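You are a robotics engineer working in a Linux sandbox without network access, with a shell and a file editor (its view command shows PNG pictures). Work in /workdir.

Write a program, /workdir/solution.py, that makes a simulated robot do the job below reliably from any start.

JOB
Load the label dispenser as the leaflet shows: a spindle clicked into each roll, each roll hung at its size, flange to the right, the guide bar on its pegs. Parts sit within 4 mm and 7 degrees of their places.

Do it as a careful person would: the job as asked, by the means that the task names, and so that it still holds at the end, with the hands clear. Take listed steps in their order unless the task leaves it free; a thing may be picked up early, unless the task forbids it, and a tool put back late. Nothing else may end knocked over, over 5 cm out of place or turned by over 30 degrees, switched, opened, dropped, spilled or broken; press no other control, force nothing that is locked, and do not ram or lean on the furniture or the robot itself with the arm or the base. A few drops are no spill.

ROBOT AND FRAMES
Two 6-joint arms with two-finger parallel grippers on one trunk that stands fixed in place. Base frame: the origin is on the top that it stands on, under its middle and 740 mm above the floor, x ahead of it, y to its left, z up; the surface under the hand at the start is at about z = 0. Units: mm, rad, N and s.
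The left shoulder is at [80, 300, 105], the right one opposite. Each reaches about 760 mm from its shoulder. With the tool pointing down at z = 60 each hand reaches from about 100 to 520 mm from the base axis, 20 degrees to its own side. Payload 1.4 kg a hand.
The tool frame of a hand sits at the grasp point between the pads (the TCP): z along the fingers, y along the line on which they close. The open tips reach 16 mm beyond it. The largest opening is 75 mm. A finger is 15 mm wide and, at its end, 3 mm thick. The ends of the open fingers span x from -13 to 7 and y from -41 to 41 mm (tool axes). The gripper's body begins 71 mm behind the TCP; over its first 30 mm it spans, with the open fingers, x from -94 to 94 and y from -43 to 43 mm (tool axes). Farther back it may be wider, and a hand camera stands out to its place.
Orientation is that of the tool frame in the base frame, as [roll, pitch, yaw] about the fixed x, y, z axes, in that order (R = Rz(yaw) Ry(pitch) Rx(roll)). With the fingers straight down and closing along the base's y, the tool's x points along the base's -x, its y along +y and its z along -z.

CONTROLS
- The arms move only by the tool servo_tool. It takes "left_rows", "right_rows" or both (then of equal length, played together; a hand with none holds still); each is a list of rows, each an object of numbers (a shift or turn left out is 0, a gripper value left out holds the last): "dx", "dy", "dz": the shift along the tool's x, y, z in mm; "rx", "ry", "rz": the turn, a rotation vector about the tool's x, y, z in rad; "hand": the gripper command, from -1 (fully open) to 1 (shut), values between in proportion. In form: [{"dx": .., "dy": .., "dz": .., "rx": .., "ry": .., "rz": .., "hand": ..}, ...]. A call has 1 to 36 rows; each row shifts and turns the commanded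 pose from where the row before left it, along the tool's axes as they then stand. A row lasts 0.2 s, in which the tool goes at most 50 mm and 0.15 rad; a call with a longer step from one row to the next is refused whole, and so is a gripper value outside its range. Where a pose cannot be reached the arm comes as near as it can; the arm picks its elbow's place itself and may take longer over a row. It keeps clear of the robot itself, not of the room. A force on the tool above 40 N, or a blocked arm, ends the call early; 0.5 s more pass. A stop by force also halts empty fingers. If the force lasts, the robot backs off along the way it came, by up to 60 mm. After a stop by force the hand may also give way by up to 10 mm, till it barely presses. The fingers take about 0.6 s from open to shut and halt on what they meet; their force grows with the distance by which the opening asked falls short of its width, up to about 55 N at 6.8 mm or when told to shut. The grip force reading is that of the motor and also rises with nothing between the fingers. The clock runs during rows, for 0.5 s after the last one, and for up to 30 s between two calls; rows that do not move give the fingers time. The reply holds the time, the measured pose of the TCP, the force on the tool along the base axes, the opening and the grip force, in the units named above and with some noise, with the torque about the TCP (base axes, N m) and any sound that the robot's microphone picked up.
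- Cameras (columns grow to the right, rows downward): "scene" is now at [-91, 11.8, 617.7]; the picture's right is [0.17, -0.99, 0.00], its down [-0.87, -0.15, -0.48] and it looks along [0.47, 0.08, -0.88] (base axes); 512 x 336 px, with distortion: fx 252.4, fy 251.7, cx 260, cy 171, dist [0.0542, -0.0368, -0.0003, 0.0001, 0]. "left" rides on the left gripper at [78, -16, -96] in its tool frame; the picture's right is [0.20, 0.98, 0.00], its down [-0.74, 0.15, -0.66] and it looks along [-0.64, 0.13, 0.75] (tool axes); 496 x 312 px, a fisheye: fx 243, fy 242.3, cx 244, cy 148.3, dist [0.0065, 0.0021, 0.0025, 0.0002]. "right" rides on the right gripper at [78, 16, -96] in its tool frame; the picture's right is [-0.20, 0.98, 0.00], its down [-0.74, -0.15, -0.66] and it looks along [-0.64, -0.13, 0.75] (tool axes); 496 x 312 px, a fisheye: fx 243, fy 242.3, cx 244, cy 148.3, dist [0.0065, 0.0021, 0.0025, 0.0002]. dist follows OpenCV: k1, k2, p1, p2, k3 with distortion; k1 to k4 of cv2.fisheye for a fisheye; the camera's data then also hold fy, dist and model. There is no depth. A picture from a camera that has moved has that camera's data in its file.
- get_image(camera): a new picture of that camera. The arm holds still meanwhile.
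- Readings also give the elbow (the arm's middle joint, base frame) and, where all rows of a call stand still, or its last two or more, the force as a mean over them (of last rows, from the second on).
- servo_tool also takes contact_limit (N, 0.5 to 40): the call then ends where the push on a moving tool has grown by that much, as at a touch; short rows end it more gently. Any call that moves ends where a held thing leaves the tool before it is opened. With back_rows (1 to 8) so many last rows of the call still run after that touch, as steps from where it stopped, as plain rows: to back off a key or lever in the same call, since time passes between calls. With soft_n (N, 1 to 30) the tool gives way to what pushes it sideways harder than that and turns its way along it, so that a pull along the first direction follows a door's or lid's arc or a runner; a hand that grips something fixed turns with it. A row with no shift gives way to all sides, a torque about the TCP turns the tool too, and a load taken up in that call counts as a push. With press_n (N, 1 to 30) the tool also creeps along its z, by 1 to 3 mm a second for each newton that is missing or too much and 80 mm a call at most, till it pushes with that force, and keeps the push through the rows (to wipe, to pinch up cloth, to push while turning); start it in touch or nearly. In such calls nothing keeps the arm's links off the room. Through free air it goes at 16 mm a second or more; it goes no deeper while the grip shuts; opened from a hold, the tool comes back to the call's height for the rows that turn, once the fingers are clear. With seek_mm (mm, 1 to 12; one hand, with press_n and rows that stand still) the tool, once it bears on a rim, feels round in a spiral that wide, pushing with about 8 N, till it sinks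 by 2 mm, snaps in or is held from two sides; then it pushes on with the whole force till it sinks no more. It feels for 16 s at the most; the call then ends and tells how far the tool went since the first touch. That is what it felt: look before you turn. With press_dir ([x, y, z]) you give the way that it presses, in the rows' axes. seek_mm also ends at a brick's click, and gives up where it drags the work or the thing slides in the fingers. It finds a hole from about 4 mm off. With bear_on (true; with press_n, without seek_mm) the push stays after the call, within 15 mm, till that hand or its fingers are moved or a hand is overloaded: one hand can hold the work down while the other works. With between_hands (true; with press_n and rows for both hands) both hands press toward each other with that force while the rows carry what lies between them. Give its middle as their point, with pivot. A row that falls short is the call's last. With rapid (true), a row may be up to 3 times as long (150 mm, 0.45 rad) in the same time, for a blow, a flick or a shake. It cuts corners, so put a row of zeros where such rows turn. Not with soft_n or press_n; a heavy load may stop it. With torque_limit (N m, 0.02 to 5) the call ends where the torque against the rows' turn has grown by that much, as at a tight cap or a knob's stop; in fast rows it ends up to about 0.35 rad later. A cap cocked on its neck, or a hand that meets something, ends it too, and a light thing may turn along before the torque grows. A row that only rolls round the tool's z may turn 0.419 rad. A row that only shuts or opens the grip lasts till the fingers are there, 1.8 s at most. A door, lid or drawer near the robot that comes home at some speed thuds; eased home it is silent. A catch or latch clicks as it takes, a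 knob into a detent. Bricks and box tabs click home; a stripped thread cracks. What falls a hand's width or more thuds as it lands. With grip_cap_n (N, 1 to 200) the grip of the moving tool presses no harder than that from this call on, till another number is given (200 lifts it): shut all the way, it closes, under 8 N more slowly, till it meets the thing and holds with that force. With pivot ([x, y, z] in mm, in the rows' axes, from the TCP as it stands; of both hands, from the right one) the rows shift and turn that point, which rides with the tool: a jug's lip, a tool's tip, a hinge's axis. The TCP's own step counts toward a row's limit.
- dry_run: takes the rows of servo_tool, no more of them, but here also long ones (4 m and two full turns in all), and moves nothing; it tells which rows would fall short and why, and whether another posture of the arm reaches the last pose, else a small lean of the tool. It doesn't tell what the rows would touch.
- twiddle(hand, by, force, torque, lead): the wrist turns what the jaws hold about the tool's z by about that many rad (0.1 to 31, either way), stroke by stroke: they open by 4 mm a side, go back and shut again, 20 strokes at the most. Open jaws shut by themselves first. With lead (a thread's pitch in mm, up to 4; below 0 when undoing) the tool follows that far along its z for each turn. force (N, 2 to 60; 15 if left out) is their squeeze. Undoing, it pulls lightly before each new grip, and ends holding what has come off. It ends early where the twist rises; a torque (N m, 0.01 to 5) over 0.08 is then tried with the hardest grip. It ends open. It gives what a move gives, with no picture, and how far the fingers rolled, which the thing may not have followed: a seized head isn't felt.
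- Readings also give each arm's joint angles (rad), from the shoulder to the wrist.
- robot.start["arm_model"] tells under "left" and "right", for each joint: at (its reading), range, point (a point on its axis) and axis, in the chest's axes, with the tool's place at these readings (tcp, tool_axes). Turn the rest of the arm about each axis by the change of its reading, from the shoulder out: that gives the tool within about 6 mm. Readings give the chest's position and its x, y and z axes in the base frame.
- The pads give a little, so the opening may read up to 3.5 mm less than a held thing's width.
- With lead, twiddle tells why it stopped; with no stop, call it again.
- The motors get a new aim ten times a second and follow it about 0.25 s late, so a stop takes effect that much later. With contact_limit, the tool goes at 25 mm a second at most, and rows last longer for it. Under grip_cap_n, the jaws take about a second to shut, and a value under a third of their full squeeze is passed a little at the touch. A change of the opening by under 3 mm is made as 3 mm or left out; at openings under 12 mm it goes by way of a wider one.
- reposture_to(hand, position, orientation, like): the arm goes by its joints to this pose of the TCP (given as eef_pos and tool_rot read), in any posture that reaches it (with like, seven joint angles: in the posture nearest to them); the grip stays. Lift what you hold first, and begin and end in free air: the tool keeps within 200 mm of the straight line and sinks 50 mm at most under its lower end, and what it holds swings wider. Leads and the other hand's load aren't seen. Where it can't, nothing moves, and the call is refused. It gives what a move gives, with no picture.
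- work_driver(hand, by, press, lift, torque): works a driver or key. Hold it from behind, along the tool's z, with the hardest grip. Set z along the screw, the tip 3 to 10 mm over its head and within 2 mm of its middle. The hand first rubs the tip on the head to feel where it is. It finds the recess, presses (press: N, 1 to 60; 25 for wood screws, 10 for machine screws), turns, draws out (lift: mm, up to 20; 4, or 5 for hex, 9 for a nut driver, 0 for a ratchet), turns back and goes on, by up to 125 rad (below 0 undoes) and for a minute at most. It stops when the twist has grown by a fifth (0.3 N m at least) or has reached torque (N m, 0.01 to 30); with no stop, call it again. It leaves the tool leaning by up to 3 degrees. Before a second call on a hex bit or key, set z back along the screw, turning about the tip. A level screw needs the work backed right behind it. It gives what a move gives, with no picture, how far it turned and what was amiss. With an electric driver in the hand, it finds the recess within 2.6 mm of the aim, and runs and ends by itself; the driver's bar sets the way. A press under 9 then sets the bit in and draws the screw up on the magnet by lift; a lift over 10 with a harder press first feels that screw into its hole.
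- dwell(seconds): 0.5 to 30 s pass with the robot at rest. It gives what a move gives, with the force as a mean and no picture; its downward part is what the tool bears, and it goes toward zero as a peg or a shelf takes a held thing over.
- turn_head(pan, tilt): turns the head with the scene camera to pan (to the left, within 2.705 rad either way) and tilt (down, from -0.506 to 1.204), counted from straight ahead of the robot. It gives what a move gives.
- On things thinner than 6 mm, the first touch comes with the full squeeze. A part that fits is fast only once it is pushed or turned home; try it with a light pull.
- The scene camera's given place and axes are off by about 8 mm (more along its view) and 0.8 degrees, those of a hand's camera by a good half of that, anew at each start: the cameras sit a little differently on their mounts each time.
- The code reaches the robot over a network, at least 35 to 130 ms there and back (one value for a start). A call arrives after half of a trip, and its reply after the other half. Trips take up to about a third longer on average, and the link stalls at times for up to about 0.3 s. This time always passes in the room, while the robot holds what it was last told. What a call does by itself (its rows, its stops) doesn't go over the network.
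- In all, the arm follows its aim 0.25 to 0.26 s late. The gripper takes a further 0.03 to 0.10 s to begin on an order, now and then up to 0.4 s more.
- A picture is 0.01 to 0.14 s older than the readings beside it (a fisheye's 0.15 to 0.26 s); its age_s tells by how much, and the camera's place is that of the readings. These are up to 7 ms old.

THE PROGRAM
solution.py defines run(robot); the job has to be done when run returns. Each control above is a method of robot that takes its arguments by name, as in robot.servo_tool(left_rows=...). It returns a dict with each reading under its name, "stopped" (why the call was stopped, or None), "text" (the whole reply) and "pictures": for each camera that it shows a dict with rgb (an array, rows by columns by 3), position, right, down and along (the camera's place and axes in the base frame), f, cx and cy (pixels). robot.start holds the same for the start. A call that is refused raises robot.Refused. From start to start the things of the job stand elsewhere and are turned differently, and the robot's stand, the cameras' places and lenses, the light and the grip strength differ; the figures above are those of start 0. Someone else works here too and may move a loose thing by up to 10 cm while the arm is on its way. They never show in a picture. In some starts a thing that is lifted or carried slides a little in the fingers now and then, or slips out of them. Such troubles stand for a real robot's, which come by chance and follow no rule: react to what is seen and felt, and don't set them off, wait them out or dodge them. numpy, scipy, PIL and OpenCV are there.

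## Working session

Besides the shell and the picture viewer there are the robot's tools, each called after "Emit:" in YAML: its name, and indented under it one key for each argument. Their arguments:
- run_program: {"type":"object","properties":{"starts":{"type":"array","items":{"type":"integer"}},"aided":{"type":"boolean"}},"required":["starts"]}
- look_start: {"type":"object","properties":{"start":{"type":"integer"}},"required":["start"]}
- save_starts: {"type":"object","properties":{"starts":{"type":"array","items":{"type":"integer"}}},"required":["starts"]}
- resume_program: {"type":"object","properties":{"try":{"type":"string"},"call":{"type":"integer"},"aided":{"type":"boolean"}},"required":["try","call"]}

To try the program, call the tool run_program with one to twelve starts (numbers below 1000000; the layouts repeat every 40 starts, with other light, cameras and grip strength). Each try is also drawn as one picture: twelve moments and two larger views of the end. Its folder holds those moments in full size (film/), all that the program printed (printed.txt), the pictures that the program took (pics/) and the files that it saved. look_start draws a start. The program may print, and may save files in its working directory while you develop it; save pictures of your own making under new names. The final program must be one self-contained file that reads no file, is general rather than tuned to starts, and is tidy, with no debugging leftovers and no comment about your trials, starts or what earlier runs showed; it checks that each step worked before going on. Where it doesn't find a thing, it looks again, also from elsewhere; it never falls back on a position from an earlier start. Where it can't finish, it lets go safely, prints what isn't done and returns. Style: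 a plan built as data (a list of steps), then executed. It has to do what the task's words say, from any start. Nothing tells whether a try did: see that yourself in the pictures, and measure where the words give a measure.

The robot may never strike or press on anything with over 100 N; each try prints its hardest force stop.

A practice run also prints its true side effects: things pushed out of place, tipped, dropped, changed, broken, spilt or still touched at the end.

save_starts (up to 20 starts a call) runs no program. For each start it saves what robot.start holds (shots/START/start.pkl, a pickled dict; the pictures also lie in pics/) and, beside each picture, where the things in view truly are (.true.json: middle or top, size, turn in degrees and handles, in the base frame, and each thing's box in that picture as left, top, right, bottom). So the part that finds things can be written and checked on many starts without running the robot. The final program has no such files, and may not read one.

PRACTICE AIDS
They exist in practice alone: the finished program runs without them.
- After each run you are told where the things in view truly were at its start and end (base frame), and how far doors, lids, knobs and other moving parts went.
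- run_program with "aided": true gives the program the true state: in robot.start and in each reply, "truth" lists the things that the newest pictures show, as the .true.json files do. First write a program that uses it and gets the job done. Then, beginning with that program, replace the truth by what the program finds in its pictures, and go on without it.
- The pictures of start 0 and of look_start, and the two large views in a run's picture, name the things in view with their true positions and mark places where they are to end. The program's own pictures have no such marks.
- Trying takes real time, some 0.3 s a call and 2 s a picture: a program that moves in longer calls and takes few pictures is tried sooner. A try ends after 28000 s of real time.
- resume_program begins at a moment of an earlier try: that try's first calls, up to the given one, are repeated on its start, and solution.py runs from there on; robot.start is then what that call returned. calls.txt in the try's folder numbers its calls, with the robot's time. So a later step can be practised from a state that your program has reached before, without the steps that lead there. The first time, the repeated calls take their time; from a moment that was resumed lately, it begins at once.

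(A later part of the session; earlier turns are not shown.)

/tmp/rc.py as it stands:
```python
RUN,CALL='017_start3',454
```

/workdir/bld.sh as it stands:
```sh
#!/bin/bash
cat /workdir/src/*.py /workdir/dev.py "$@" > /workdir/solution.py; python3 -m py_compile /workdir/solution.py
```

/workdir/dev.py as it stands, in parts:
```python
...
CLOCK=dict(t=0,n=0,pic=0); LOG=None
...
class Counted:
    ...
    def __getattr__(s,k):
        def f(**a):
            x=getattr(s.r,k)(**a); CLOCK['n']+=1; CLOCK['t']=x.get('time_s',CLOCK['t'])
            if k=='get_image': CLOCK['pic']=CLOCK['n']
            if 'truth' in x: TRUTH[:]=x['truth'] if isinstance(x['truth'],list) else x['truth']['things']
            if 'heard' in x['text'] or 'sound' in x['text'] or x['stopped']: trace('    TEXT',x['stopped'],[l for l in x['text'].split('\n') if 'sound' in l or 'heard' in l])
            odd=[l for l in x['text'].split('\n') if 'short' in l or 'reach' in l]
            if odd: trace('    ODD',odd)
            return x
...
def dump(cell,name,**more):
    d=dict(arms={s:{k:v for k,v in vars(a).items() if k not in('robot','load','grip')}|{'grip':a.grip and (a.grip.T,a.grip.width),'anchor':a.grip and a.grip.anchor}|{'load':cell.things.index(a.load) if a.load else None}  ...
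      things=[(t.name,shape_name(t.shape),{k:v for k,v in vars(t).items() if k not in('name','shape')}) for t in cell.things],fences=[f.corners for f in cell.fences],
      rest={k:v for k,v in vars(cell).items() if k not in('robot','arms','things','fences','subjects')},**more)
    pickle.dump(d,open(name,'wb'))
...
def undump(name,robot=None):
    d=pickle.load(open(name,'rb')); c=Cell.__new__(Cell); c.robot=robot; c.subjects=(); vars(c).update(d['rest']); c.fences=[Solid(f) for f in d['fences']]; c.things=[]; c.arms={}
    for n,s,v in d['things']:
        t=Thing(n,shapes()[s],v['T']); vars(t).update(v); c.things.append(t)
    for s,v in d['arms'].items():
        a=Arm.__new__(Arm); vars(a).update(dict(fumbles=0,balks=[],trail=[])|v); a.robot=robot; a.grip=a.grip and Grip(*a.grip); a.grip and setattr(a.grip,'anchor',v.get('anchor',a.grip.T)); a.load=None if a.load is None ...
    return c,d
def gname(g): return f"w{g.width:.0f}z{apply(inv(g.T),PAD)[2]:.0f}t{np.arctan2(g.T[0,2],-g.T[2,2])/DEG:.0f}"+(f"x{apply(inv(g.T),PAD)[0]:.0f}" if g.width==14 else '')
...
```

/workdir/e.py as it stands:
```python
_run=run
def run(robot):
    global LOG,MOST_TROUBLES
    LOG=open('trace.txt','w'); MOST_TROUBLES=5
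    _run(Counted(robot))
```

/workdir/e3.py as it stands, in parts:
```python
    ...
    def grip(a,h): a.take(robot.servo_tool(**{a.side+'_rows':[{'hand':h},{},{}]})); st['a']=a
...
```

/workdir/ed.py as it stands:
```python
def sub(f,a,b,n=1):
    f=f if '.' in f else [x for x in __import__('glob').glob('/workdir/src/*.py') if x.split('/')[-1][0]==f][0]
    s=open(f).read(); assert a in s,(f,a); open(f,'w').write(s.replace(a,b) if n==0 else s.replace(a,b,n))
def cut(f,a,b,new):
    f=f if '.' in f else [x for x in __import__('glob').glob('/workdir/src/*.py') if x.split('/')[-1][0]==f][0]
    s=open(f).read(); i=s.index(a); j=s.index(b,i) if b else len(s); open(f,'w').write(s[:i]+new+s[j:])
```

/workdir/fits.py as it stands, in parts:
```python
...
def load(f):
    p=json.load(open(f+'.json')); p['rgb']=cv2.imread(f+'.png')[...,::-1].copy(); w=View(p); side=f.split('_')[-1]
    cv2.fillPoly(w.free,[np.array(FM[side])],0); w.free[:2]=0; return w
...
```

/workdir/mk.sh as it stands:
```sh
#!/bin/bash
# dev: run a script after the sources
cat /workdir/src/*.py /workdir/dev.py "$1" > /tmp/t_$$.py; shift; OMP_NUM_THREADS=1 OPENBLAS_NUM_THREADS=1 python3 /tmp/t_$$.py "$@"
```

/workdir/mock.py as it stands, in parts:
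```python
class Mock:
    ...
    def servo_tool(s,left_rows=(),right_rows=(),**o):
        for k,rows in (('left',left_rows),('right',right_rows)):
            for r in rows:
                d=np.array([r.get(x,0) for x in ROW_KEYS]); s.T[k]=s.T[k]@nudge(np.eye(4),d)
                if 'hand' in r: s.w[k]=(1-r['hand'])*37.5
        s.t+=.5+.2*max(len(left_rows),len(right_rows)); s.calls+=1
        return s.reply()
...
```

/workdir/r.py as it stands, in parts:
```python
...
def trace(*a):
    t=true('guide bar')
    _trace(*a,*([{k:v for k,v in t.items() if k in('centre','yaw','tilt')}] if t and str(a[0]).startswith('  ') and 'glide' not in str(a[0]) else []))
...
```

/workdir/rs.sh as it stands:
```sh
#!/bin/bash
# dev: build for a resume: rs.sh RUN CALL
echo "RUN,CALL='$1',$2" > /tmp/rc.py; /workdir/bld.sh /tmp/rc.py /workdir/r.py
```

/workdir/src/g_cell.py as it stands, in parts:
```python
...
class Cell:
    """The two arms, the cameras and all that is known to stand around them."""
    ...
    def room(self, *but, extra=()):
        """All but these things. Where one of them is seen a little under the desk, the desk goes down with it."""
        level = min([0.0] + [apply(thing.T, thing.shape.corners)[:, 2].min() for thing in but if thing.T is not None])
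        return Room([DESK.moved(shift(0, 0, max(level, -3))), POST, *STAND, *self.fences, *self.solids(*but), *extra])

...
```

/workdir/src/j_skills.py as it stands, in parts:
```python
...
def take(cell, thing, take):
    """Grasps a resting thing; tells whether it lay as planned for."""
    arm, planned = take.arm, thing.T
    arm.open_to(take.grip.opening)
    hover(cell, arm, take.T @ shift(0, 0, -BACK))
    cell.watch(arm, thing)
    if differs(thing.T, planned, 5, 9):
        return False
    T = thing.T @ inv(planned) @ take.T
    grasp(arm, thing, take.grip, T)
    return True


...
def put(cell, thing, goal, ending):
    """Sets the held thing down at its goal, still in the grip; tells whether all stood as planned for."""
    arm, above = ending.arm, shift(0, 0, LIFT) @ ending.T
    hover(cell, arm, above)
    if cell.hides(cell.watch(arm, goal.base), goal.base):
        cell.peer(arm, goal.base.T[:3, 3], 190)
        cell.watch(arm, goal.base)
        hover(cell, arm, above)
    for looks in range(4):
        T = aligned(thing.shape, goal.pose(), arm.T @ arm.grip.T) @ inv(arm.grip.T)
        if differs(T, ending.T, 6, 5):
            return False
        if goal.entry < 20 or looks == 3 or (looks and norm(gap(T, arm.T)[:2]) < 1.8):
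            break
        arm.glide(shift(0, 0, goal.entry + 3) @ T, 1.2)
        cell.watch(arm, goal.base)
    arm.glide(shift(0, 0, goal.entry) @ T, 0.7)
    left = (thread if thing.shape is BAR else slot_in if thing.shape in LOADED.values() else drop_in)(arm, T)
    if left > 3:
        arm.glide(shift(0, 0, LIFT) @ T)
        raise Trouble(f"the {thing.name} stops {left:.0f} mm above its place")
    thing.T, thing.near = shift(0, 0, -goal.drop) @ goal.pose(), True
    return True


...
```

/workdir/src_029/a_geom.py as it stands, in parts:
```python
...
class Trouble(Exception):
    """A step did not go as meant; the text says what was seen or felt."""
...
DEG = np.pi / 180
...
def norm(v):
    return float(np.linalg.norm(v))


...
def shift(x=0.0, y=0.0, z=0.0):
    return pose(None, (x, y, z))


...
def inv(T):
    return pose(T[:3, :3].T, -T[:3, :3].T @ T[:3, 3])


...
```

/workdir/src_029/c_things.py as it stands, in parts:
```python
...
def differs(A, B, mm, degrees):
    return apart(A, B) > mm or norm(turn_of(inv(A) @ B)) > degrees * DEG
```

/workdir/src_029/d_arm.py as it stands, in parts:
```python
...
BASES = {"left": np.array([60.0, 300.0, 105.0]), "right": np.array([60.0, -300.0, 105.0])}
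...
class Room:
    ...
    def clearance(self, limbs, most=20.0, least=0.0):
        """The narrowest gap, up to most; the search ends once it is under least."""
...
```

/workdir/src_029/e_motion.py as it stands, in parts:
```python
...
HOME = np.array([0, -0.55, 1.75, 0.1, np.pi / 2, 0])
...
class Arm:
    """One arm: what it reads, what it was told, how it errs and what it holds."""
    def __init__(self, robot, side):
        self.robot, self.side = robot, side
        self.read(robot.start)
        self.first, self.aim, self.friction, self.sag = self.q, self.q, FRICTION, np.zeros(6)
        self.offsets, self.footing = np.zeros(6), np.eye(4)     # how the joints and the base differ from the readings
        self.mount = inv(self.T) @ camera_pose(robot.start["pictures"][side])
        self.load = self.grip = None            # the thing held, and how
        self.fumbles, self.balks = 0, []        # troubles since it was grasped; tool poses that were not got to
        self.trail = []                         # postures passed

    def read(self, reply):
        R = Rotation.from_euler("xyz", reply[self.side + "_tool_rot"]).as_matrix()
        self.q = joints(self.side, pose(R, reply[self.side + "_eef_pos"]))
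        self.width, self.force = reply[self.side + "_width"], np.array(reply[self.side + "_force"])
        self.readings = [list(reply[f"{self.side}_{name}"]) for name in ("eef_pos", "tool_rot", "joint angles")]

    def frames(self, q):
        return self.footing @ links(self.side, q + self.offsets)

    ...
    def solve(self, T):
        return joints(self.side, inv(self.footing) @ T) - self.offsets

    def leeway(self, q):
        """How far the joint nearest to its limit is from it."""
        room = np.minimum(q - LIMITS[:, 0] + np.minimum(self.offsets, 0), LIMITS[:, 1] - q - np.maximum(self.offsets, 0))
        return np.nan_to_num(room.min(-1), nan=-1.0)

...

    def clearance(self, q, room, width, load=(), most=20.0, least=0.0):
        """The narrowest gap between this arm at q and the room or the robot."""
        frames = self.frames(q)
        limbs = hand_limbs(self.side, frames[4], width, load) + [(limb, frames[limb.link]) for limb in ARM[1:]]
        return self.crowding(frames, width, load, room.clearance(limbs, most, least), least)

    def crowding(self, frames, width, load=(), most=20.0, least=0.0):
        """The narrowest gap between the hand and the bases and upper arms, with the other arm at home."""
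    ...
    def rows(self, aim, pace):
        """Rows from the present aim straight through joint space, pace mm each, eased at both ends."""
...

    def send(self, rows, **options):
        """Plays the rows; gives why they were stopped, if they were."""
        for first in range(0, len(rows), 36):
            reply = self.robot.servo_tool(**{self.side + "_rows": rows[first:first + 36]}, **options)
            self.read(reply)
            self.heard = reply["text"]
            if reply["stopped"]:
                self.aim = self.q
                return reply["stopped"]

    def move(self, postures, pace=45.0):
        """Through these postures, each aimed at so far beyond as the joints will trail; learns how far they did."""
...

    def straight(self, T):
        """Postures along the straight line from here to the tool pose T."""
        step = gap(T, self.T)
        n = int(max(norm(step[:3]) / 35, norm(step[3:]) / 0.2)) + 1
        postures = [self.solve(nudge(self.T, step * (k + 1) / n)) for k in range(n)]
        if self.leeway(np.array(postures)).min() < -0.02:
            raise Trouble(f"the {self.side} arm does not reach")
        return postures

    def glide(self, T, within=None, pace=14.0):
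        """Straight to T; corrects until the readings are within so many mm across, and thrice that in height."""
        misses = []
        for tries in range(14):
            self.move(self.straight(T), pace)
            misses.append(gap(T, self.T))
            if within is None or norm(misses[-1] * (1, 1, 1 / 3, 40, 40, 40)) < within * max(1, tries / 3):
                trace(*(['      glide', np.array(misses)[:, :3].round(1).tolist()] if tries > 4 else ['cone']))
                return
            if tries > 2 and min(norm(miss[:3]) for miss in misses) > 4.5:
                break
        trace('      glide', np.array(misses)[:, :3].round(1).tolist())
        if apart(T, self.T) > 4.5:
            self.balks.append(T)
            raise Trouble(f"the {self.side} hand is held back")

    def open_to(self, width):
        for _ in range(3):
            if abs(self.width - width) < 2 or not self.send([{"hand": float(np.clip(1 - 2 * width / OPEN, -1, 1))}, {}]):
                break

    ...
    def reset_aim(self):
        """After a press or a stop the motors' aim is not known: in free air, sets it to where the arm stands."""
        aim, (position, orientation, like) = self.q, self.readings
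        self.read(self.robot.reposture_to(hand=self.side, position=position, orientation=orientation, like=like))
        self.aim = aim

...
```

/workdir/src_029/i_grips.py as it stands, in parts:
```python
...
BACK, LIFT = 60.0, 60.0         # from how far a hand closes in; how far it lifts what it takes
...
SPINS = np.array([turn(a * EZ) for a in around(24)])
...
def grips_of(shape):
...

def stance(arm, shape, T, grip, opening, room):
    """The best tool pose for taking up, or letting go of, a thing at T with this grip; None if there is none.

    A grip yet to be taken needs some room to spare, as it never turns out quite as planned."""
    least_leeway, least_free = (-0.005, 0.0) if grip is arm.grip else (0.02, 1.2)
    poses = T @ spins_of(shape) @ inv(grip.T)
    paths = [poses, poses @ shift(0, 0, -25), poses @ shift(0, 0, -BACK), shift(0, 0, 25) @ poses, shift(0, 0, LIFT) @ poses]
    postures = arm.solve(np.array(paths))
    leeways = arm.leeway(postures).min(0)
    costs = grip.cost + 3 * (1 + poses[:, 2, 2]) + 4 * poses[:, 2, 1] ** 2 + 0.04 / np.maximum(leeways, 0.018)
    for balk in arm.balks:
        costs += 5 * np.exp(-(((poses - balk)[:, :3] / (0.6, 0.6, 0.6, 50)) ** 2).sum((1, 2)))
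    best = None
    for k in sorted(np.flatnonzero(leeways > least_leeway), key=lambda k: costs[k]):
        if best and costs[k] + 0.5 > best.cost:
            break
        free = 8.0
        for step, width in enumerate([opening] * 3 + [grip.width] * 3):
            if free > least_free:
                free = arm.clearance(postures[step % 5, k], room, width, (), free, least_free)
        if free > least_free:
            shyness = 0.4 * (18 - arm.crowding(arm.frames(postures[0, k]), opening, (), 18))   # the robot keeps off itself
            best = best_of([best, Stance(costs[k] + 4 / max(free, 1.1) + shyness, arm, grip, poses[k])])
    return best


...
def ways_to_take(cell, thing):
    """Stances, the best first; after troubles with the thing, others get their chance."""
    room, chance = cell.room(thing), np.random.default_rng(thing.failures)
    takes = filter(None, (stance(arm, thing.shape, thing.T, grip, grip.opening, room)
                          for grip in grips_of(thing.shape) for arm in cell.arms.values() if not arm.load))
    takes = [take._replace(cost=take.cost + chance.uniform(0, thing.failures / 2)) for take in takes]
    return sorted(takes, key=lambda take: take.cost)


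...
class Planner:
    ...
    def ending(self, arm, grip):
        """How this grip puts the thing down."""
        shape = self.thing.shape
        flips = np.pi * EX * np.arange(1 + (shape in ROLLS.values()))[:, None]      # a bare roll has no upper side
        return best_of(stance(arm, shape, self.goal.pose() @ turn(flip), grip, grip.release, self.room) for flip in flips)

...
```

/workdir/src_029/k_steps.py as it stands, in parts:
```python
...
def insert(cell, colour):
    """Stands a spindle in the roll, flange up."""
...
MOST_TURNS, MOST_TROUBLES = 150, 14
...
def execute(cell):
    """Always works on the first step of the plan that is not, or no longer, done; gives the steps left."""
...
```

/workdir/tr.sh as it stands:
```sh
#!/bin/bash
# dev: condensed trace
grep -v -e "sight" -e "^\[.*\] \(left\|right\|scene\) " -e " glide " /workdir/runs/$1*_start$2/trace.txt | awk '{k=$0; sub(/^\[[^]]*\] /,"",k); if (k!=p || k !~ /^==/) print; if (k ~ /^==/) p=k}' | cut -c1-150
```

```bash
cd /workdir && ls runs/029_start5/cell_* | tail -8 | tr '\n' ' '; cat > t.py <<'EOF'
out={}
for run,n in (('030_start20',380),('029_start5',370)):
    c,_=undump(f'runs/{run}/cell_{n}.pkl'); th=c['blue roll']; print(th.T[:3,3],th.T[:3,2]); room=c.room(th)
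    L=[]
    for arm in c.arms.values():
        arm.crowding=lambda frames,width,load=(),most=20,least=0: most
        for g in grips_of(th.shape):
            poses=th.T@SPINS@inv(g.T)
            for k,T in enumerate(poses):
                ps=arm.solve(np.array([T,T@shift(0,0,-25),T@shift(0,0,-BACK),shift(0,0,25)@T,shift(0,0,LIFT)@T]))
                lee=arm.leeway(ps)
                if lee[[0,1,3]].min()<0.02: continue
                free=min(arm.clearance(q,room,w,(),8,0) for q,w in zip(ps[[0,1,3,0]],(72,72,56,56)))
                if free<1.2: continue
                cr=[Arm.crowding(arm,arm.frames(q),72,(),40,-99) if np.isfinite(q).all() else -99 for q in ps]
                if min(cr[0],cr[1])>-8: L.append((arm.side,gname(g),k,ps,lee,free,cr,T))
    print(len(L),[sum(l[0]==s for l in L) for s in BASES]); out[run]=L
pickle.dump(out,open('cands.pkl','wb'))
EOF
./mk.sh t.py
cat > e1.py <<'EOF'
def run(robot):
    cell=Cell(robot); out={}
    for a in cell.arms.values(): a.move([HOME]); a.open_to(72)
    for key,L in pickle.load(open('/workdir/cands.pkl','rb')).items():
        out[key]=[]
        for side,name,k,ps,lee,free,cr,T in L[:400]:
            arm=cell.arms[side]; res=[]
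            for seq in ([ps[1],ps[0],ps[3]],):
                aim=arm.aim; rows=sum((arm.rows(q,400) for q in seq),[]); arm.aim=aim
                res.append(robot.dry_run(**{side+'_rows':rows})['text']+f' of {len(rows)}' if len(rows)<=36 else 'long')
            out[key].append(res)
    pickle.dump(out,open('dry.pkl','wb'))
EOF
./bld.sh e1.py
```

```text
runs/029_start5/cell_463.pkl runs/029_start5/cell_477.pkl runs/029_start5/cell_480.pkl runs/029_start5/cell_484.pkl runs/029_start5/cell_61.pkl runs/029_start5/cell_64.pkl runs/029_start5/cell_68.pkl runs/029_start5/cell_83.pkl [158.55 310.19  24.28] [-0.13  0.54  0.83]
102 [102, 0]
[156.06 269.35  24.5 ] [-0.46  0.33  0.83]
23 [13, 10]
```

Emit:
run_program:
  starts: [20]

```text
start 20: the program ran to its end; ended at 33 s after 129 calls; force stops 0; side effects: none; picture: runs/032_start20/film.png
truly, at the start (base frame, mm): dispenser base middle [286.0, 40.0, 32.0], turned -85.0 degrees; label roll middle [327.0, 296.0, 28.0], turned 77.0 degrees; label roll middle [407.0, 123.0, 10.0], turned -12.0 degrees; label roll middle [160.0, 308.0, 24.0], turned -8.0 degrees; guide bar middle [175.0, 50.0, 6.0], turned -96.0 degrees; roll spindle middle [229.0, -252.0, 15.0], turned 180.0 degrees; roll spindle middle [258.0, -148.0, 28.0], turned 91.0 degrees; roll spindle middle [348.0, -207.0, 15.0], turned 77.0 degrees; cone holder middle [400.0, -322.0, 21.0], turned -90.0 degrees; cone holder middle [315.0, -322.0, 21.0], turned -90.0 degrees; cone dish middle [399.0, -405.0, 6.0], turned -90.0 degrees; cone dish middle [307.0, -405.0, 6.0], turned -90.0 degrees; loading block middle [248.0, 284.0, 9.0], turned -78.0 degrees; cone holder middle [230.0, -322.0, 21.0], turned -90.0 degrees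; spindle block middle [258.0, -148.0, 9.0], turned -89.0 degrees; cone dish middle [215.0, -405.0, 6.0], turned -90.0 degrees
truly, at the end (base frame, mm): dispenser base middle [286.0, 40.0, 32.0], turned -85.0 degrees; label roll middle [327.0, 296.0, 28.0], turned 77.0 degrees; label roll middle [407.0, 123.0, 10.0], turned -12.0 degrees; label roll middle [160.0, 308.0, 24.0], turned -8.0 degrees; guide bar middle [175.0, 50.0, 6.0], turned -96.0 degrees; roll spindle middle [229.0, -252.0, 15.0], turned 180.0 degrees; roll spindle middle [258.0, -148.0, 28.0], turned 91.0 degrees; roll spindle middle [348.0, -207.0, 15.0], turned 77.0 degrees
```

```bash
cd /workdir && cat > t.py <<'EOF'
C=pickle.load(open('cands.pkl','rb')); D=pickle.load(open('runs/032_start20/dry.pkl','rb'))
for key in C:
    print(key)
    for (side,name,k,ps,lee,free,cr,T),r in zip(C[key],D[key]):
        if 'every' in r[0] or key[-1]=='5' or cr[0]>12: print(side,name,k,'lee',lee,'free %.1f'%free,np.round(cr).astype(int),T[:3,2],r[0][27:120] if 'every' not in r[0] else 'OK')
EOF
./mk.sh t.py
```

```text
030_start20
left w56z0t0 0 lee [0.32 0.18 0.01 0.19 0.04] free 1.8 [15 14 16 14 12] [ 0.13 -0.54 -0.83]  row 20 (row 20: the arm would meet the robot's body; short by 22.0 mm and 0.0 rad; another p
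left w56z0t15 0 lee [0.32 0.2  0.04 0.2  0.04] free 2.9 [17 17 27 12 14] [-0.07 -0.39 -0.92] OK
left w56z0t15 23 lee [0.33 0.21 0.05 0.21 0.06] free 3.2 [16 18 21 16 17] [-0.02 -0.35 -0.94]  row 18, 19 (row 18: the arm would meet the robot's body; short by 8.0 mm and 0.035 rad; no c
left w56z0t30 0 lee [0.28 0.17 0.02 0.16 0.01] free 4.1 [14 19 32 14 16] [-0.26 -0.22 -0.94] OK
left w56z0t30 23 lee [0.32 0.21 0.07 0.21 0.05] free 4.4 [20 22 32 18 24] [-0.17 -0.14 -0.98] OK
left w56z0t45 0 lee [ 0.2   0.1  -0.04  0.1  -0.05] free 3.3 [17 26 37 17 19] [-0.44 -0.04 -0.9 ] OK
left w56z0t45 22 lee [0.34 0.23 0.09 0.23 0.07] free 1.4 [17 21 28 19 22] [-0.15  0.16 -0.98]  row 20 (row 20: the arm would meet the robot's body; short by 18.0 mm and 0.0 rad; no clear 
left w56z0t45 23 lee [0.28 0.17 0.03 0.16 0.01] free 3.6 [20 23 29 20 24] [-0.31  0.08 -0.95] OK
left w56z3t0 0 lee [ 0.3   0.16 -0.    0.18  0.02] free 4.3 [14 14 17 12 14] [ 0.13 -0.54 -0.83]  row 20 (row 20: the arm would meet the robot's body; short by 25.0 mm and 0.017 rad; another
left w56z3t15 0 lee [0.3  0.18 0.03 0.18 0.03] free 5.4 [18 17 28 12 15] [-0.07 -0.39 -0.92] OK
left w56z3t15 1 lee [0.28 0.17 0.02 0.17 0.01] free 2.5 [ 6  8 22  1  5] [-0.1  -0.44 -0.89] OK
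left w56z3t15 23 lee [0.31 0.19 0.04 0.2  0.05] free 5.7 [16 18 21 16 17] [-0.02 -0.35 -0.94]  row 18, 19 (row 18: the arm would meet the robot's body; short by 9.0 mm and 0.035 rad; no c
left w56z3t30 0 lee [ 0.26  0.15  0.01  0.15 -0.  ] free 6.6 [14 20 33 15 17] [-0.26 -0.22 -0.94] OK
left w56z3t30 1 lee [ 0.21  0.11 -0.03  0.1  -0.05] free 2.7 [11 20 33 11 14] [-0.33 -0.32 -0.89] OK
left w56z3t30 22 lee [0.35 0.23 0.09 0.23 0.08] free 3.2 [12 14 16 12 13] [-0.06 -0.08 -1.  ]  row 17, 18 (row 17: the arm would meet the robot's body; short by 14.0 mm and 0.07 rad; no c
left w56z3t30 23 lee [0.31 0.2  0.05 0.19 0.04] free 6.8 [19 23 33 18 25] [-0.17 -0.14 -0.98] OK
left w56z3t45 0 lee [ 0.19  0.09 -0.05  0.09 -0.06] free 5.8 [17 26 37 17 19] [-0.44 -0.04 -0.9 ] OK
left w56z3t45 22 lee [0.33 0.22 0.08 0.21 0.06] free 3.2 [17 22 28 20 22] [-0.15  0.16 -0.98]  row 20 (row 20: the arm would meet the robot's body; short by 19.0 mm and 0.0 rad; no clear 
left w56z3t45 23 lee [ 0.27  0.16  0.02  0.15 -0.  ] free 6.1 [20 24 30 21 25] [-0.31  0.08 -0.95] OK
left w56z3t60 22 lee [0.28 0.17 0.03 0.17 0.01] free 3.4 [16 18 21 17 20] [-0.23  0.39 -0.89] OK
left w56z3t60 23 lee [ 0.2   0.09 -0.04  0.09 -0.06] free 1.8 [18 21 31 18 20] [-0.43  0.29 -0.86] OK
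left w56z6t0 0 lee [ 0.28  0.15 -0.02  0.16  0.01] free 6.8 [14 13 18 11 12] [ 0.13 -0.54 -0.83]  row 21 (row 21: the arm would meet the robot's body; short by 22.0 mm and 0.0 rad; another p
left w56z6t0 1 lee [0.31 0.17 0.01 0.18 0.03] free 3.6 [ 5 11 13  4 -4] [ 0.13 -0.54 -0.83] OK
left w56z6t15 0 lee [0.29 0.17 0.02 0.17 0.02] free 7.9 [17 18 29 13 16] [-0.07 -0.39 -0.92] OK
left w56z6t15 1 lee [0.27 0.16 0.01 0.15 0.  ] free 5.0 [ 7  7 24  1  6] [-0.1  -0.44 -0.89] OK
left w56z6t15 2 lee [ 0.25  0.14 -0.01  0.14 -0.01] free 3.1 [ 1  4 19 -4  1] [-0.12 -0.5  -0.86] OK
left w56z6t15 23 lee [0.3  0.18 0.03 0.18 0.03] free 7.6 [16 18 22 16 16] [-0.02 -0.35 -0.94]  row 18, 19 (row 18: the arm would meet the robot's body; short by 8.0 mm and 0.035 rad; no c
left w56z6t30 0 lee [ 0.25  0.14  0.    0.14 -0.01] free 8.0 [13 21 33 16 18] [-0.26 -0.22 -0.94] OK
left w56z6t30 1 lee [ 0.2   0.1  -0.04  0.09 -0.06] free 5.2 [11 21 34 12 15] [-0.33 -0.32 -0.89] OK
left w56z6t30 2 lee [ 0.16  0.05 -0.08  0.05 -0.09] free 2.4 [12 21 32 11 11] [-0.37 -0.43 -0.82] OK
left w56z6t30 23 lee [0.3  0.19 0.04 0.18 0.03] free 8.0 [20 24 34 19 26] [-0.17 -0.14 -0.98]  row 19 (row 19: the arm would meet the robot's body; short by 3.0 mm and 0.0 rad; another po
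left w56z6t45 0 lee [ 0.18  0.08 -0.06  0.07 -0.07] free 8.0 [17 26 37 17 19] [-0.44 -0.04 -0.9 ] OK
left w56z6t45 22 lee [0.32 0.21 0.06 0.2  0.05] free 5.3 [17 22 29 20 21] [-0.15  0.16 -0.98]  row 20 (row 20: the arm would meet the robot's body; short by 21.0 mm and 0.0 rad; no clear 
left w56z6t45 23 lee [ 0.25  0.15  0.01  0.14 -0.01] free 8.0 [20 25 30 22 25] [-0.31  0.08 -0.95] OK
left w56z6t60 22 lee [ 0.27  0.16  0.02  0.15 -0.  ] free 5.6 [16 18 21 18 21] [-0.23  0.39 -0.89] OK
left w56z6t60 23 lee [ 0.19  0.08 -0.05  0.08 -0.07] free 3.8 [18 21 31 19 20] [-0.43  0.29 -0.86] OK
left w56z6t75 21 lee [0.29 0.17 0.02 0.17 0.  ] free 1.9 [3 2 3 5 7] [-0.05  0.66 -0.75] OK
left w56z-3t30 0 lee [0.29 0.18 0.04 0.17 0.02] free 1.6 [14 18 31 14 15] [-0.26 -0.22 -0.94] OK
left w56z-3t30 23 lee [0.34 0.22 0.08 0.22 0.07] free 1.9 [19 22 31 17 23] [-0.17 -0.14 -0.98] OK
029_start5
left w56z-1t60 23 lee [0.28 0.18 0.04 0.17 0.02] free 3.5 [-6  3 15 -6 -3] [-0.5  -0.03 -0.87] OK
left w56z0t60 0 lee [ 0.23  0.13 -0.01  0.12 -0.02] free 3.7 [ 0  8 18 -1  0] [-0.54 -0.24 -0.81] OK
left w56z0t60 22 lee [0.28 0.18 0.04 0.17 0.02] free 4.7 [-5  4 16 -4  0] [-0.4   0.18 -0.9 ] OK
left w56z0t60 23 lee [ 0.25  0.15  0.02  0.15 -0.  ] free 5.0 [-1  7 18 -1  1] [-0.5  -0.03 -0.87] OK
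left w56z3t60 0 lee [ 0.22  0.12 -0.02  0.11 -0.03] free 6.2 [-1  7 17 -2 -1] [-0.54 -0.24 -0.81] OK
left w56z3t60 22 lee [0.27 0.17 0.03 0.16 0.01] free 7.2 [-6  3 15 -5 -1] [-0.4   0.18 -0.9 ] OK
left w56z3t60 23 lee [ 0.24  0.14  0.01  0.14 -0.01] free 7.1 [-3  6 17 -2  0] [-0.5  -0.03 -0.87] OK
left w56z6t60 0 lee [ 0.21  0.11 -0.03  0.1  -0.04] free 8.0 [-3  6 17 -3 -1] [-0.54 -0.24 -0.81] OK
left w56z6t60 22 lee [0.26 0.16 0.02 0.15 0.  ] free 8.0 [-8  2 14 -6 -2] [-0.4   0.18 -0.9 ] OK
left w56z6t60 23 lee [ 0.23  0.13 -0.    0.13 -0.02] free 8.0 [-4  5 16 -3  0] [-0.5  -0.03 -0.87] OK
left w56z-3t60 0 lee [ 0.24  0.14 -0.    0.13 -0.01] free 1.3 [ 1  9 19  0  1] [-0.54 -0.24 -0.81] OK
left w56z-3t60 22 lee [0.29 0.19 0.05 0.18 0.03] free 2.8 [-3  5 17 -3  0] [-0.4   0.18 -0.9 ] OK
left w56z-3t60 23 lee [0.26 0.16 0.02 0.16 0.01] free 3.4 [ 0  8 19  0  2] [-0.5  -0.03 -0.87] OK
right w56z-4t-75 9 lee [0.38 0.4  0.4  0.28 0.05] free 4.0 [ 7 12 32  2 10] [-0.44  0.5  -0.75] : row 20, 21 (row 20: the arm would meet the other arm; short by 14.0 mm and 0.0 rad; no clea
right w56z0t-75 8 lee [0.83 0.89 0.95 0.77 0.66] free 5.6 [ 3  8 30 -3  6] [-0.25  0.66 -0.71] : row 18, 19 (row 18: the arm would meet the other arm; short by 25.0 mm and 0.0 rad; no clea
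right w56z0t-75 9 lee [0.38 0.39 0.39 0.27 0.01] free 8.0 [ 6 15 35  5 14] [-0.44  0.5  -0.75] : row 20, 21 (row 20: the arm would meet the other arm; short by 10.0 mm and 0.0 rad; no clea
right w56z3t-75 7 lee [1.08 1.16 1.25 1.03 0.94] free 2.1 [-7  5 28 -6 -4] [-0.03  0.77 -0.64] : row 16, 17, 18 (row 16: the arm would meet the other arm; short by 22.0 mm and 0.052 rad; n
right w56z3t-75 8 lee [0.82 0.88 0.94 0.76 0.64] free 8.0 [ 1  8 29 -3  5] [-0.25  0.66 -0.71] : row 17, 18, 19 (row 17: the arm would meet the other arm; short by 4.0 mm and 0.017 rad; no
right w56z3t-75 9 lee [ 0.36  0.38  0.37  0.25 -0.03] free 8.0 [ 3 13 35  5 13] [-0.44  0.5  -0.75] : row 20, 21 (row 20: the arm would meet the other arm; short by 12.0 mm and 0.0 rad; no clea
right w56z6t-75 8 lee [0.81 0.87 0.93 0.75 0.63] free 8.0 [ 0  8 29 -3  4] [-0.25  0.66 -0.71] : row 17, 18, 19 (row 17: the arm would meet the other arm; short by 5.0 mm and 0.017 rad; no
right w56z6t-75 9 lee [ 0.35  0.36  0.36  0.23 -0.08] free 8.0 [ 2 12 35  5 13] [-0.44  0.5  -0.75] : row 20, 21 (row 20: the arm would meet the other arm; short by 14.0 mm and 0.0 rad; no clea
right w56z-3t-75 8 lee [0.84 0.9  0.96 0.78 0.67] free 3.2 [ 4  8 31 -2  7] [-0.25  0.66 -0.71] : row 18, 19 (row 18: the arm would meet the other arm; short by 23.0 mm and 0.0 rad; no clea
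right w56z-3t-75 9 lee [0.39 0.41 0.4  0.29 0.05] free 6.9 [ 9 16 36  7 14] [-0.44  0.5  -0.75] : row 20, 21 (row 20: the arm would meet the other arm; short by 8.0 mm and 0.0 rad; no clear
```

```bash
cd /workdir && ./tr.sh 030 21 | grep -e == -e take | cut -c1-90 | tail -22; cat > /tmp/p1.py <<'EOF'
import sys; sys.path.insert(0,'/workdir')
from ed import *
sub('e',"# troubles since it was grasped; tool poses that were not got to","# troubles since it was grasped; tool poses that the robot refuses")
sub('e','''    def clearance(self, q, room, width, load=(), most=20.0, least=0.0):
        """The narrowest gap between this arm at q and the room or the robot."""''','''    def clearance(self, q, room, width, load=(), most=20.0, least=0.0, slack=0.0):
        """The narrowest gap between this arm at q and the room or the robot, which is taken as slimmer by slack."""''')
sub('e','room.clearance(limbs, most, least), least)','room.clearance(limbs, most, least) - slack, least - slack) + slack')
cut('e','    def send(self','    def straight(self','''    def course(self, postures, pace):
        """Rows through these postures, each aimed at so far beyond as the joints will trail."""
        rows, lag = [], self.aim - self.q - self.sag
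        for q, step in zip(postures, np.diff([self.q, *postures], axis=0)):
            way, most = np.sign(step), self.friction + (0.8 * DEG if np.abs(step).max() < 0.1 else 0)
            lag = np.where(np.abs(step) > 0.05 * DEG, way * np.clip(way * lag, 0.8 * self.friction, most), lag)
            rows += self.rows(q + lag + self.sag, pace)
        return rows

    def send(self, rows, **options):
        """Plays the rows; gives why they were stopped, if they were."""
        self.heard = ""
        for first in range(0, len(rows), 36):
            reply = self.robot.servo_tool(**{self.side + "_rows": rows[first:first + 36]}, **options)
            self.read(reply)
            self.heard += reply["text"]
            if reply["stopped"]:
                self.aim = self.q
                return reply["stopped"]

    def move(self, postures, pace=45.0):
        """Through these postures; learns how far the joints trail."""
        step = np.diff([self.q, *postures], axis=0)[-1]
        stopped = self.send(self.course(postures, pace) + [{}])
        if stopped:
            raise Trouble(f"the {self.side} arm was stopped: {stopped}")
        if "out of reach" in self.heard:
            return self.reset_aim()
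        surprise = np.clip(self.aim - self.q - self.sag - np.sign(step) * self.friction, -0.4 * DEG, 0.4 * DEG)
        surprise *= np.abs(step) > 2 * DEG
        self.sag, self.friction = self.sag + 0.15 * surprise, self.friction + 0.06 * np.sign(step) * surprise

    def balks_at(self, T):
        """Asks the robot, which keeps off its own body, whether it would stop short of T or of lifting from there."""
        poses = np.array([T @ shift(0, 0, -26), T @ shift(0, 0, 1), shift(0, 0, 20) @ T])
        rows = copy.copy(self).course(self.solve(poses), 45)
        balks = "would meet" in self.robot.dry_run(**{self.side + "_rows": rows[:36]})["text"]
        self.balks += [T] * balks
        trace(*(['  balks'] if balks else ['cone']))
        return balks

''')
sub('e','''            self.balks.append(T)
            raise''','''            raise''')
sub('i','def stance(arm, shape, T, grip, opening, room):','def stance(arm, shape, T, grip, opening, room, slack=0.0):')
sub('i','''        costs += 5 * np.exp(-(((poses - balk)[:, :3] / (0.6, 0.6, 0.6, 50)) ** 2).sum((1, 2)))
''','''        distances = np.linalg.norm((poses - balk)[:, :3] / (0.3, 0.3, 0.3, 20), axis=(1, 2))
        leeways[distances < 0.8] = -1
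        costs += 2 * np.exp(-distances ** 2 / 2)
''')
sub('i','(), free, least_free)','(), free, least_free, slack)')
sub('i','''(18 - arm.crowding(arm.frames(postures[0, k]), opening, (), 18))   # the robot keeps off itself''','''(18 - arm.crowding(arm.frames(postures[0, k]), opening, (), 18, -99))''')
sub('i','grip, grip.opening, room)\n                          for grip in grips_of(thing.shape)','grip, grip.opening, room, 8)\n                          for grip in grips_of(thing.shape)')
sub('j','''    if differs(thing.T, planned, 5, 9):
        return False
    T = thing.T @ inv(planned) @ take.T
''','''    T = thing.T @ inv(planned) @ take.T
    if differs(thing.T, planned, 5, 9) or arm.balks_at(T):
        return False
''')
sub('j','''        if differs(T, ending.T, 6, 5):
''','''        if differs(T, ending.T, 6, 5) or (not looks and arm.balks_at(T)):
''')
EOF
python3 /tmp/p1.py && ./bld.sh e.py && echo ok; cat r.py; grep -n "==" runs/029_start5/trace.txt | grep XL | head -3
```

```text
[0s c0 p0] == look around
[154s c63 p63] == lay roll M on the loading block
[171s c66 p66] == stand a spindle in roll M
[182s c70 p70] spindle take L w12z23t-45 tilt29 c2.0
[228s c101 p101] == click the spindle into roll M
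[247s c113 p105] == hang roll M at its size
[252s c116 p116] white roll take R w12z25t-45 tilt45 c2.0
[344s c177 p177] == stand a spindle in roll L
[344s c177 p177] spindle take R w12z23t-60 tilt9 c1.0
[396s c213 p213] == click the spindle into roll L
[423s c229 p218] == hang roll L at its size
[423s c229 p218] black roll take L w12z23t15 tilt15 c1.0
[498s c280 p280] == lay roll XL on the loading block
[498s c280 p280] blue roll take L w56z3t30 tilt30 c12.1
[545s c307 p307] == stand a spindle in roll XL
[556s c311 p311] spindle take R w40z10t-90 tilt23 c1.8
[627s c364 p364] == click the spindle into roll XL
[646s c378 p368] == hang roll XL at its size
[646s c378 p368] blue roll take L w12z23t15 tilt15 c1.2
[726s c430 p430] == put the guide bar on its pegs
[736s c434 p434] guide bar take L w14z3t0x108 tilt0 c2.3
[798s c475 p475] == check the work, with the hands clear
ok
_trace=trace
def trace(*a):
    t=true('guide bar')
    _trace(*a,*([{k:v for k,v in t.items() if k in('centre','yaw','tilt')}] if t and str(a[0]).startswith('  ') and 'glide' not in str(a[0]) else []))
def run(robot):
    global LOG,MOST_TROUBLES
    LOG=open('trace.txt','w'); MOST_TROUBLES=2
    r=Counted(robot); c,d=undump(f'/workdir/runs/{RUN}/cell_{CALL}.pkl',r); CLOCK['n']=CALL
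    for a in c.arms.values(): a.read(robot.start)
    print([s.text for s in execute(c)])
210:[622s c370 p370] == lay roll XL on the loading block
214:[629s c374 p374] == lay roll XL on the loading block
221:[651s c390 p390] == lay roll XL on the loading block
```

```bash
cd /workdir && cat > r.py <<'EOF'
def run(robot):
    global LOG,MOST_TROUBLES
    LOG=open('trace.txt','w'); MOST_TROUBLES=3
    r=Counted(robot); c,d=undump(f'/workdir/runs/{RUN}/cell_{CALL}.pkl',r); CLOCK['n']=CALL
    for a in c.arms.values(): a.read(robot.start)
    print([s.text for s in execute(c)])
EOF
./rs.sh 030_start20 323
```

```text
(no output)
```

Emit:
resume_program:
  try: "030_start20"
  call: 323
  aided: true

```text
start 20: the program ran to its end; ended at 920 s after 213 calls; force stops 0; side effects: none; picture: runs/033_start20/film.png
truly, at the start (base frame, mm): dispenser base middle [286.0, 40.0, 32.0], turned -85.0 degrees; label roll middle [327.0, 296.0, 28.0], turned 77.0 degrees; label roll middle [407.0, 123.0, 10.0], turned -12.0 degrees; label roll middle [160.0, 308.0, 24.0], turned -8.0 degrees; guide bar middle [175.0, 50.0, 6.0], turned -96.0 degrees; roll spindle middle [229.0, -252.0, 15.0], turned 180.0 degrees; roll spindle middle [258.0, -148.0, 28.0], turned 91.0 degrees; roll spindle middle [348.0, -207.0, 15.0], turned 77.0 degrees; cone holder middle [400.0, -322.0, 21.0], turned -90.0 degrees; cone holder middle [315.0, -322.0, 21.0], turned -90.0 degrees; cone dish middle [399.0, -405.0, 6.0], turned -90.0 degrees; cone dish middle [307.0, -405.0, 6.0], turned -90.0 degrees; loading block middle [248.0, 284.0, 9.0], turned -78.0 degrees; cone holder middle [230.0, -322.0, 21.0], turned -90.0 degrees; spindle block middle [258.0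, -148.0, 9.0], turned -89.0 degrees; cone dish middle [215.0, -405.0, 6.0], turned -90.0 degrees
truly, at the end (base frame, mm): dispenser base middle [286.0, 40.0, 32.0], turned -85.0 degrees; label roll middle [293.0, 115.0, 52.0], turned 5.0 degrees; label roll middle [298.0, 44.0, 52.0], turned -175.0 degrees; label roll middle [305.0, -28.0, 52.0], turned 6.0 degrees; guide bar middle [259.0, 37.0, 21.0], turned -85.0 degrees; roll spindle middle [305.0, -29.0, 52.0], turned 5.0 degrees; roll spindle middle [293.0, 114.0, 52.0], turned -175.0 degrees; roll spindle middle [298.0, 42.0, 52.0], turned 5.0 degrees
[]
```

```bash
cd /workdir && ./rs.sh 029_start5 370
```

```text
(no output)
```

Emit:
resume_program:
  try: "029_start5"
  call: 370
  aided: true

```text
start 5: the program ran to its end; ended at 1042 s after 248 calls; force stops 0; side effects: none; picture: runs/034_start5/film.png
truly, at the start (base frame, mm): dispenser base middle [245.0, -35.0, 32.0], turned -90.0 degrees; label roll middle [273.0, 243.0, 28.0], turned -88.0 degrees; label roll middle [374.0, 67.0, 10.0], turned -151.0 degrees; label roll middle [157.0, 269.0, 24.0], turned 100.0 degrees; guide bar middle [94.0, 59.0, 6.0], turned 99.0 degrees; roll spindle middle [316.0, -269.0, 15.0], turned 21.0 degrees; roll spindle middle [260.0, -200.0, 28.0], turned 90.0 degrees; roll spindle middle [340.0, -200.0, 28.0], turned 90.0 degrees; cone holder middle [350.0, -372.0, 21.0], turned -90.0 degrees; loading block middle [273.0, 243.0, 9.0], turned -88.0 degrees; cone holder middle [265.0, -372.0, 21.0], turned -90.0 degrees; spindle block middle [260.0, -200.0, 9.0], turned -90.0 degrees; cone dish middle [349.0, -455.0, 6.0], turned -90.0 degrees; cone dish middle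 [257.0, -455.0, 6.0], turned -90.0 degrees; cone holder middle [180.0, -372.0, 21.0], turned -90.0 degrees; label dispenser leaflet middle [529.0, 59.0, 133.0], turned -90.0 degrees
truly, at the end (base frame, mm): dispenser base middle [245.0, -35.0, 32.0], turned -90.0 degrees; label roll middle [257.0, 38.0, 52.0], turned -180.0 degrees; label roll middle [257.0, -33.0, 52.0], turned -180.0 degrees; label roll middle [257.0, -105.0, 52.0], turned -180.0 degrees; guide bar middle [218.0, -35.0, 21.0], turned 90.0 degrees; roll spindle middle [257.0, -106.0, 52.0], turned -180.0 degrees; roll spindle middle [257.0, 36.0, 52.0], turned 0.0 degrees; roll spindle middle [257.0, -35.0, 52.0], turned 0.0 degrees
lay roll XL on the loading block: the blue roll seems to lie where no grip serves
lay roll XL on the loading block: the blue roll seems to lie where no grip serves
[]
```

```bash
cd /workdir && for d in runs/033* runs/034*; do echo $d; awk '/stand a spindle/{exit} 1' $d/trace.txt | grep -v "sight [^b]" | cut -c1-200 | head -50; done
```

```text
runs/033_start20
[0s c323 p0] == lay roll XL on the loading block
[0s c323 p0] blue roll take L w56z3t30 tilt12 c2.6
[602s c328 p328]   sight blue roll 0.85 [155.63 311.46  25.27] 34 err [-4.4  2.5  1.3] t34
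[602s c329 p328]     ODD ["left hand would fall short: row 2, 3, 4 (row 2: the arm would meet the robot's body; short by 3.0 mm and 0.0 rad; no clear posture reaches the last pose from here; it does w
[602s c329 p328]   balks
[602s c329 p328] == lay roll XL on the loading block
[602s c329 p328] blue roll take L w56z0t15 tilt23 c4.5
[609s c332 p332]   sight blue roll 0.85 [156.53 311.    26.21] 34 err [-3.5  2.   2.2] t34
[609s c333 p332]     ODD ['every row is in reach']
[624s c346 p332]       glide [[-3.8, -0.3, 1.0], [-3.6, -0.1, 1.2], [-3.6, -0.2, 0.1], [-3.6, -0.7, 0.2], [-3.6, -0.3, 0.1], [-3.6, -0.3, 0.1], [-3.6, -0.3, 0.1], [-3.6, -0.3, 0.1], [-3.6, -0.3, 0.1],
[626s c347 p332]   shut left 53.8
[631s c351 p351]   in hand 0.76 [3.05 0.78 1.25 0.48 3.93 0.11] err [-3.1  1.7  1.1] t29
[631s c351 p351] == lay roll XL on the loading block
[631s c351 p351] blue roll put L w56z1t11 tilt11 c1.8
[637s c354 p354]   in hand 0.78 [2.73 0.9  1.57 0.36 3.74 0.08] err [-2.1  1.2 -0. ] t1
[637s c355 p354]     ODD ['every row is in reach']
[648s c363 p354]       glide [[-3.2, -0.6, -2.1], [-0.1, 0.4, 1.8], [-3.6, 1.8, -3.5], [-5.7, 1.1, -4.2], [0.2, -1.4, -0.4], [-3.2, 1.7, -1.3], [-2.9, 0.1, -1.9], [-1.3, -0.7, -0.4]]
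[650s c364 p354]    lower [-0.77  0.8   0.29] [0.5 0.7 1.7]
[650s c364 p354]    peck [0. 0. 0.] 0.29
[654s c368 p368]   sight blue roll 0.86 [245.82 287.89  29.01] 1 err [-2.2  1.9  1. ] t0
runs/034_start5
[0s c370 p0] == lay roll XL on the loading block
[0s c370 p0] blue roll take R w56z-3t-75 tilt41 c6.7
[629s c374 p374]   sight blue roll 0.79 [149.58 273.62  28.82] 25 err [-6.4  3.6  5.8] t33
[629s c374 p374] == lay roll XL on the loading block
[629s c374 p374] blue roll take R w56z3t-75 tilt50 c6.5
[633s c377 p377]   sight blue roll 0.72 [152.76 273.31  27.09] 30 err [-3.2  3.3  4.1] t33
[633s c378 p377]     ODD ['right hand would fall short: row 3 (row 3: the arm would meet the other arm; short by 18.0 mm and 0.017 rad; no clear posture reaches the last pose from here)']
[633s c378 p377]   balks
[633s c378 p377] == lay roll XL on the loading block
[633s c378 p377] blue roll take R w56z0t-75 tilt48 c9.3
[637s c381 p381]   sight blue roll 0.68 [150.87 272.36  26.78] 32 err [-5.1  2.4  3.8] t33
[637s c382 p381]     ODD ['right hand would fall short: row 2, 3 (row 2: the arm would meet the other arm; short by 9.0 mm and 0.0 rad; no clear posture reaches the last pose from here)']
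[637s c382 p381]   balks
[637s c382 p381] == lay roll XL on the loading block
[637s c382 p381] blue roll NOWAY
[637s c382 p381] TROUBLE the blue roll seems to lie where no grip serves
[648s c389 p389]   sight blue roll 0.76 [154.1  271.82  25.54] 29 err [-1.9  1.8  2.5] t33
[648s c389 p389] == lay roll XL on the loading block
[658s c392 p392] == lay roll XL on the loading block
[662s c395 p395]   sight blue roll 0.82 [155.42 269.35  25.73] 32 err [-0.6 -0.6  2.7] t33
[662s c395 p395] == lay roll XL on the loading block
[662s c395 p395] blue roll take R w56z3t-75 tilt51 c15.4
[674s c399 p399]   sight blue roll 0.82 [150.29 271.37  27.88] 30 err [-5.7  1.4  4.9] t33
[674s c399 p399] == lay roll XL on the loading block
[674s c399 p399] blue roll NOWAY
[674s c399 p399] TROUBLE the blue roll seems to lie where no grip serves
[686s c406 p406]   sight blue roll 0.77 [156.01 274.25  20.57] 27 err [ 0.   4.2 -2.4] t33
[686s c406 p406] == lay roll XL on the loading block
[697s c409 p409]   sight blue roll 0.79 [155.24 272.38  23.29] 33 err [-0.8  2.4  0.3] t33
[697s c409 p409] == lay roll XL on the loading block
[697s c409 p409] blue roll take L w56z-3t60 tilt27 c12.8
[707s c413 p413]   sight blue roll 0.82 [152.81 272.06  24.87] 32 err [-3.2  2.1  1.9] t33
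[707s c414 p413]     ODD ['every row is in reach']
[713s c418 p413]   shut left 54.4
[718s c422 p422]   in hand 0.79 [-1.19 -0.51 -0.51 -0.18  0.18 -0.32] err [-2.4  1.5  1.8] t33
[718s c422 p422] == lay roll XL on the loading block
[718s c422 p422] blue roll pass>R w56z7t165 c3.4
[729s c426 p426]   in hand 0.75 [-1.14 -0.58 -0.48  0.04 -0.47  0.07] err [-3.3 -1.4  1.4] t123
[730s c428 p428]   pass 0.84 [ 0.03  2.6  -1.34  0.66 -0.27 -0.45] [-0.35  2.64 -1.78  0.17 -0.62 -1.  ]
[737s c433 p428]   shut right 54.4
[741s c437 p437]   in hand 0.82 [-1.01 -0.65 -0.55  0.32  1.18 -0.09] err [-2.6  1.2  0. ] t123
[745s c438 p437] == lay roll XL on the loading block
[745s c438 p437] blue roll pass>L w56z0t0 c3.1
[754s c443 p443]   in hand 0.79 [-0.89 -0.57 -0.68  0.32  1.31 -0.09] err [-2.6 -1.2 -1.5] t93
[755s c445 p445]   pass 0.82 [-1.9   0.91  2.11 -0.28 -0.12 -0.64] [-1.82  0.6   1.64 -0.26 -0.1  -0.49]
[761s c449 p445]   shut left 54.4
[766s c453 p453]   in hand 0.76 [-0.56 -0.65  0.08 -0.23 -0.14 -0.  ] err [-3.9 -0.9  2.1] t93
[771s c454 p453] == lay roll XL on the loading block
[771s c454 p453] blue roll put L w56z0t0 tilt0 c1.5
[778s c457 p457]   in hand 0.79 [-0.65 -0.46  0.11 -0.4  -0.78 -0.  ] err [-1.2  1.2  0.4] t1
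```

```bash
cd /workdir && sed -i "s/if 'short' in l or 'reach' in l\]/if 'short' in l]/" dev.py && python3 - <<'EOF'
from ed import *
sub('i','grip, grip.opening, room, 8)','grip, grip.opening, room, 11)')
EOF
./bld.sh e.py
```

```text
(no output)
```

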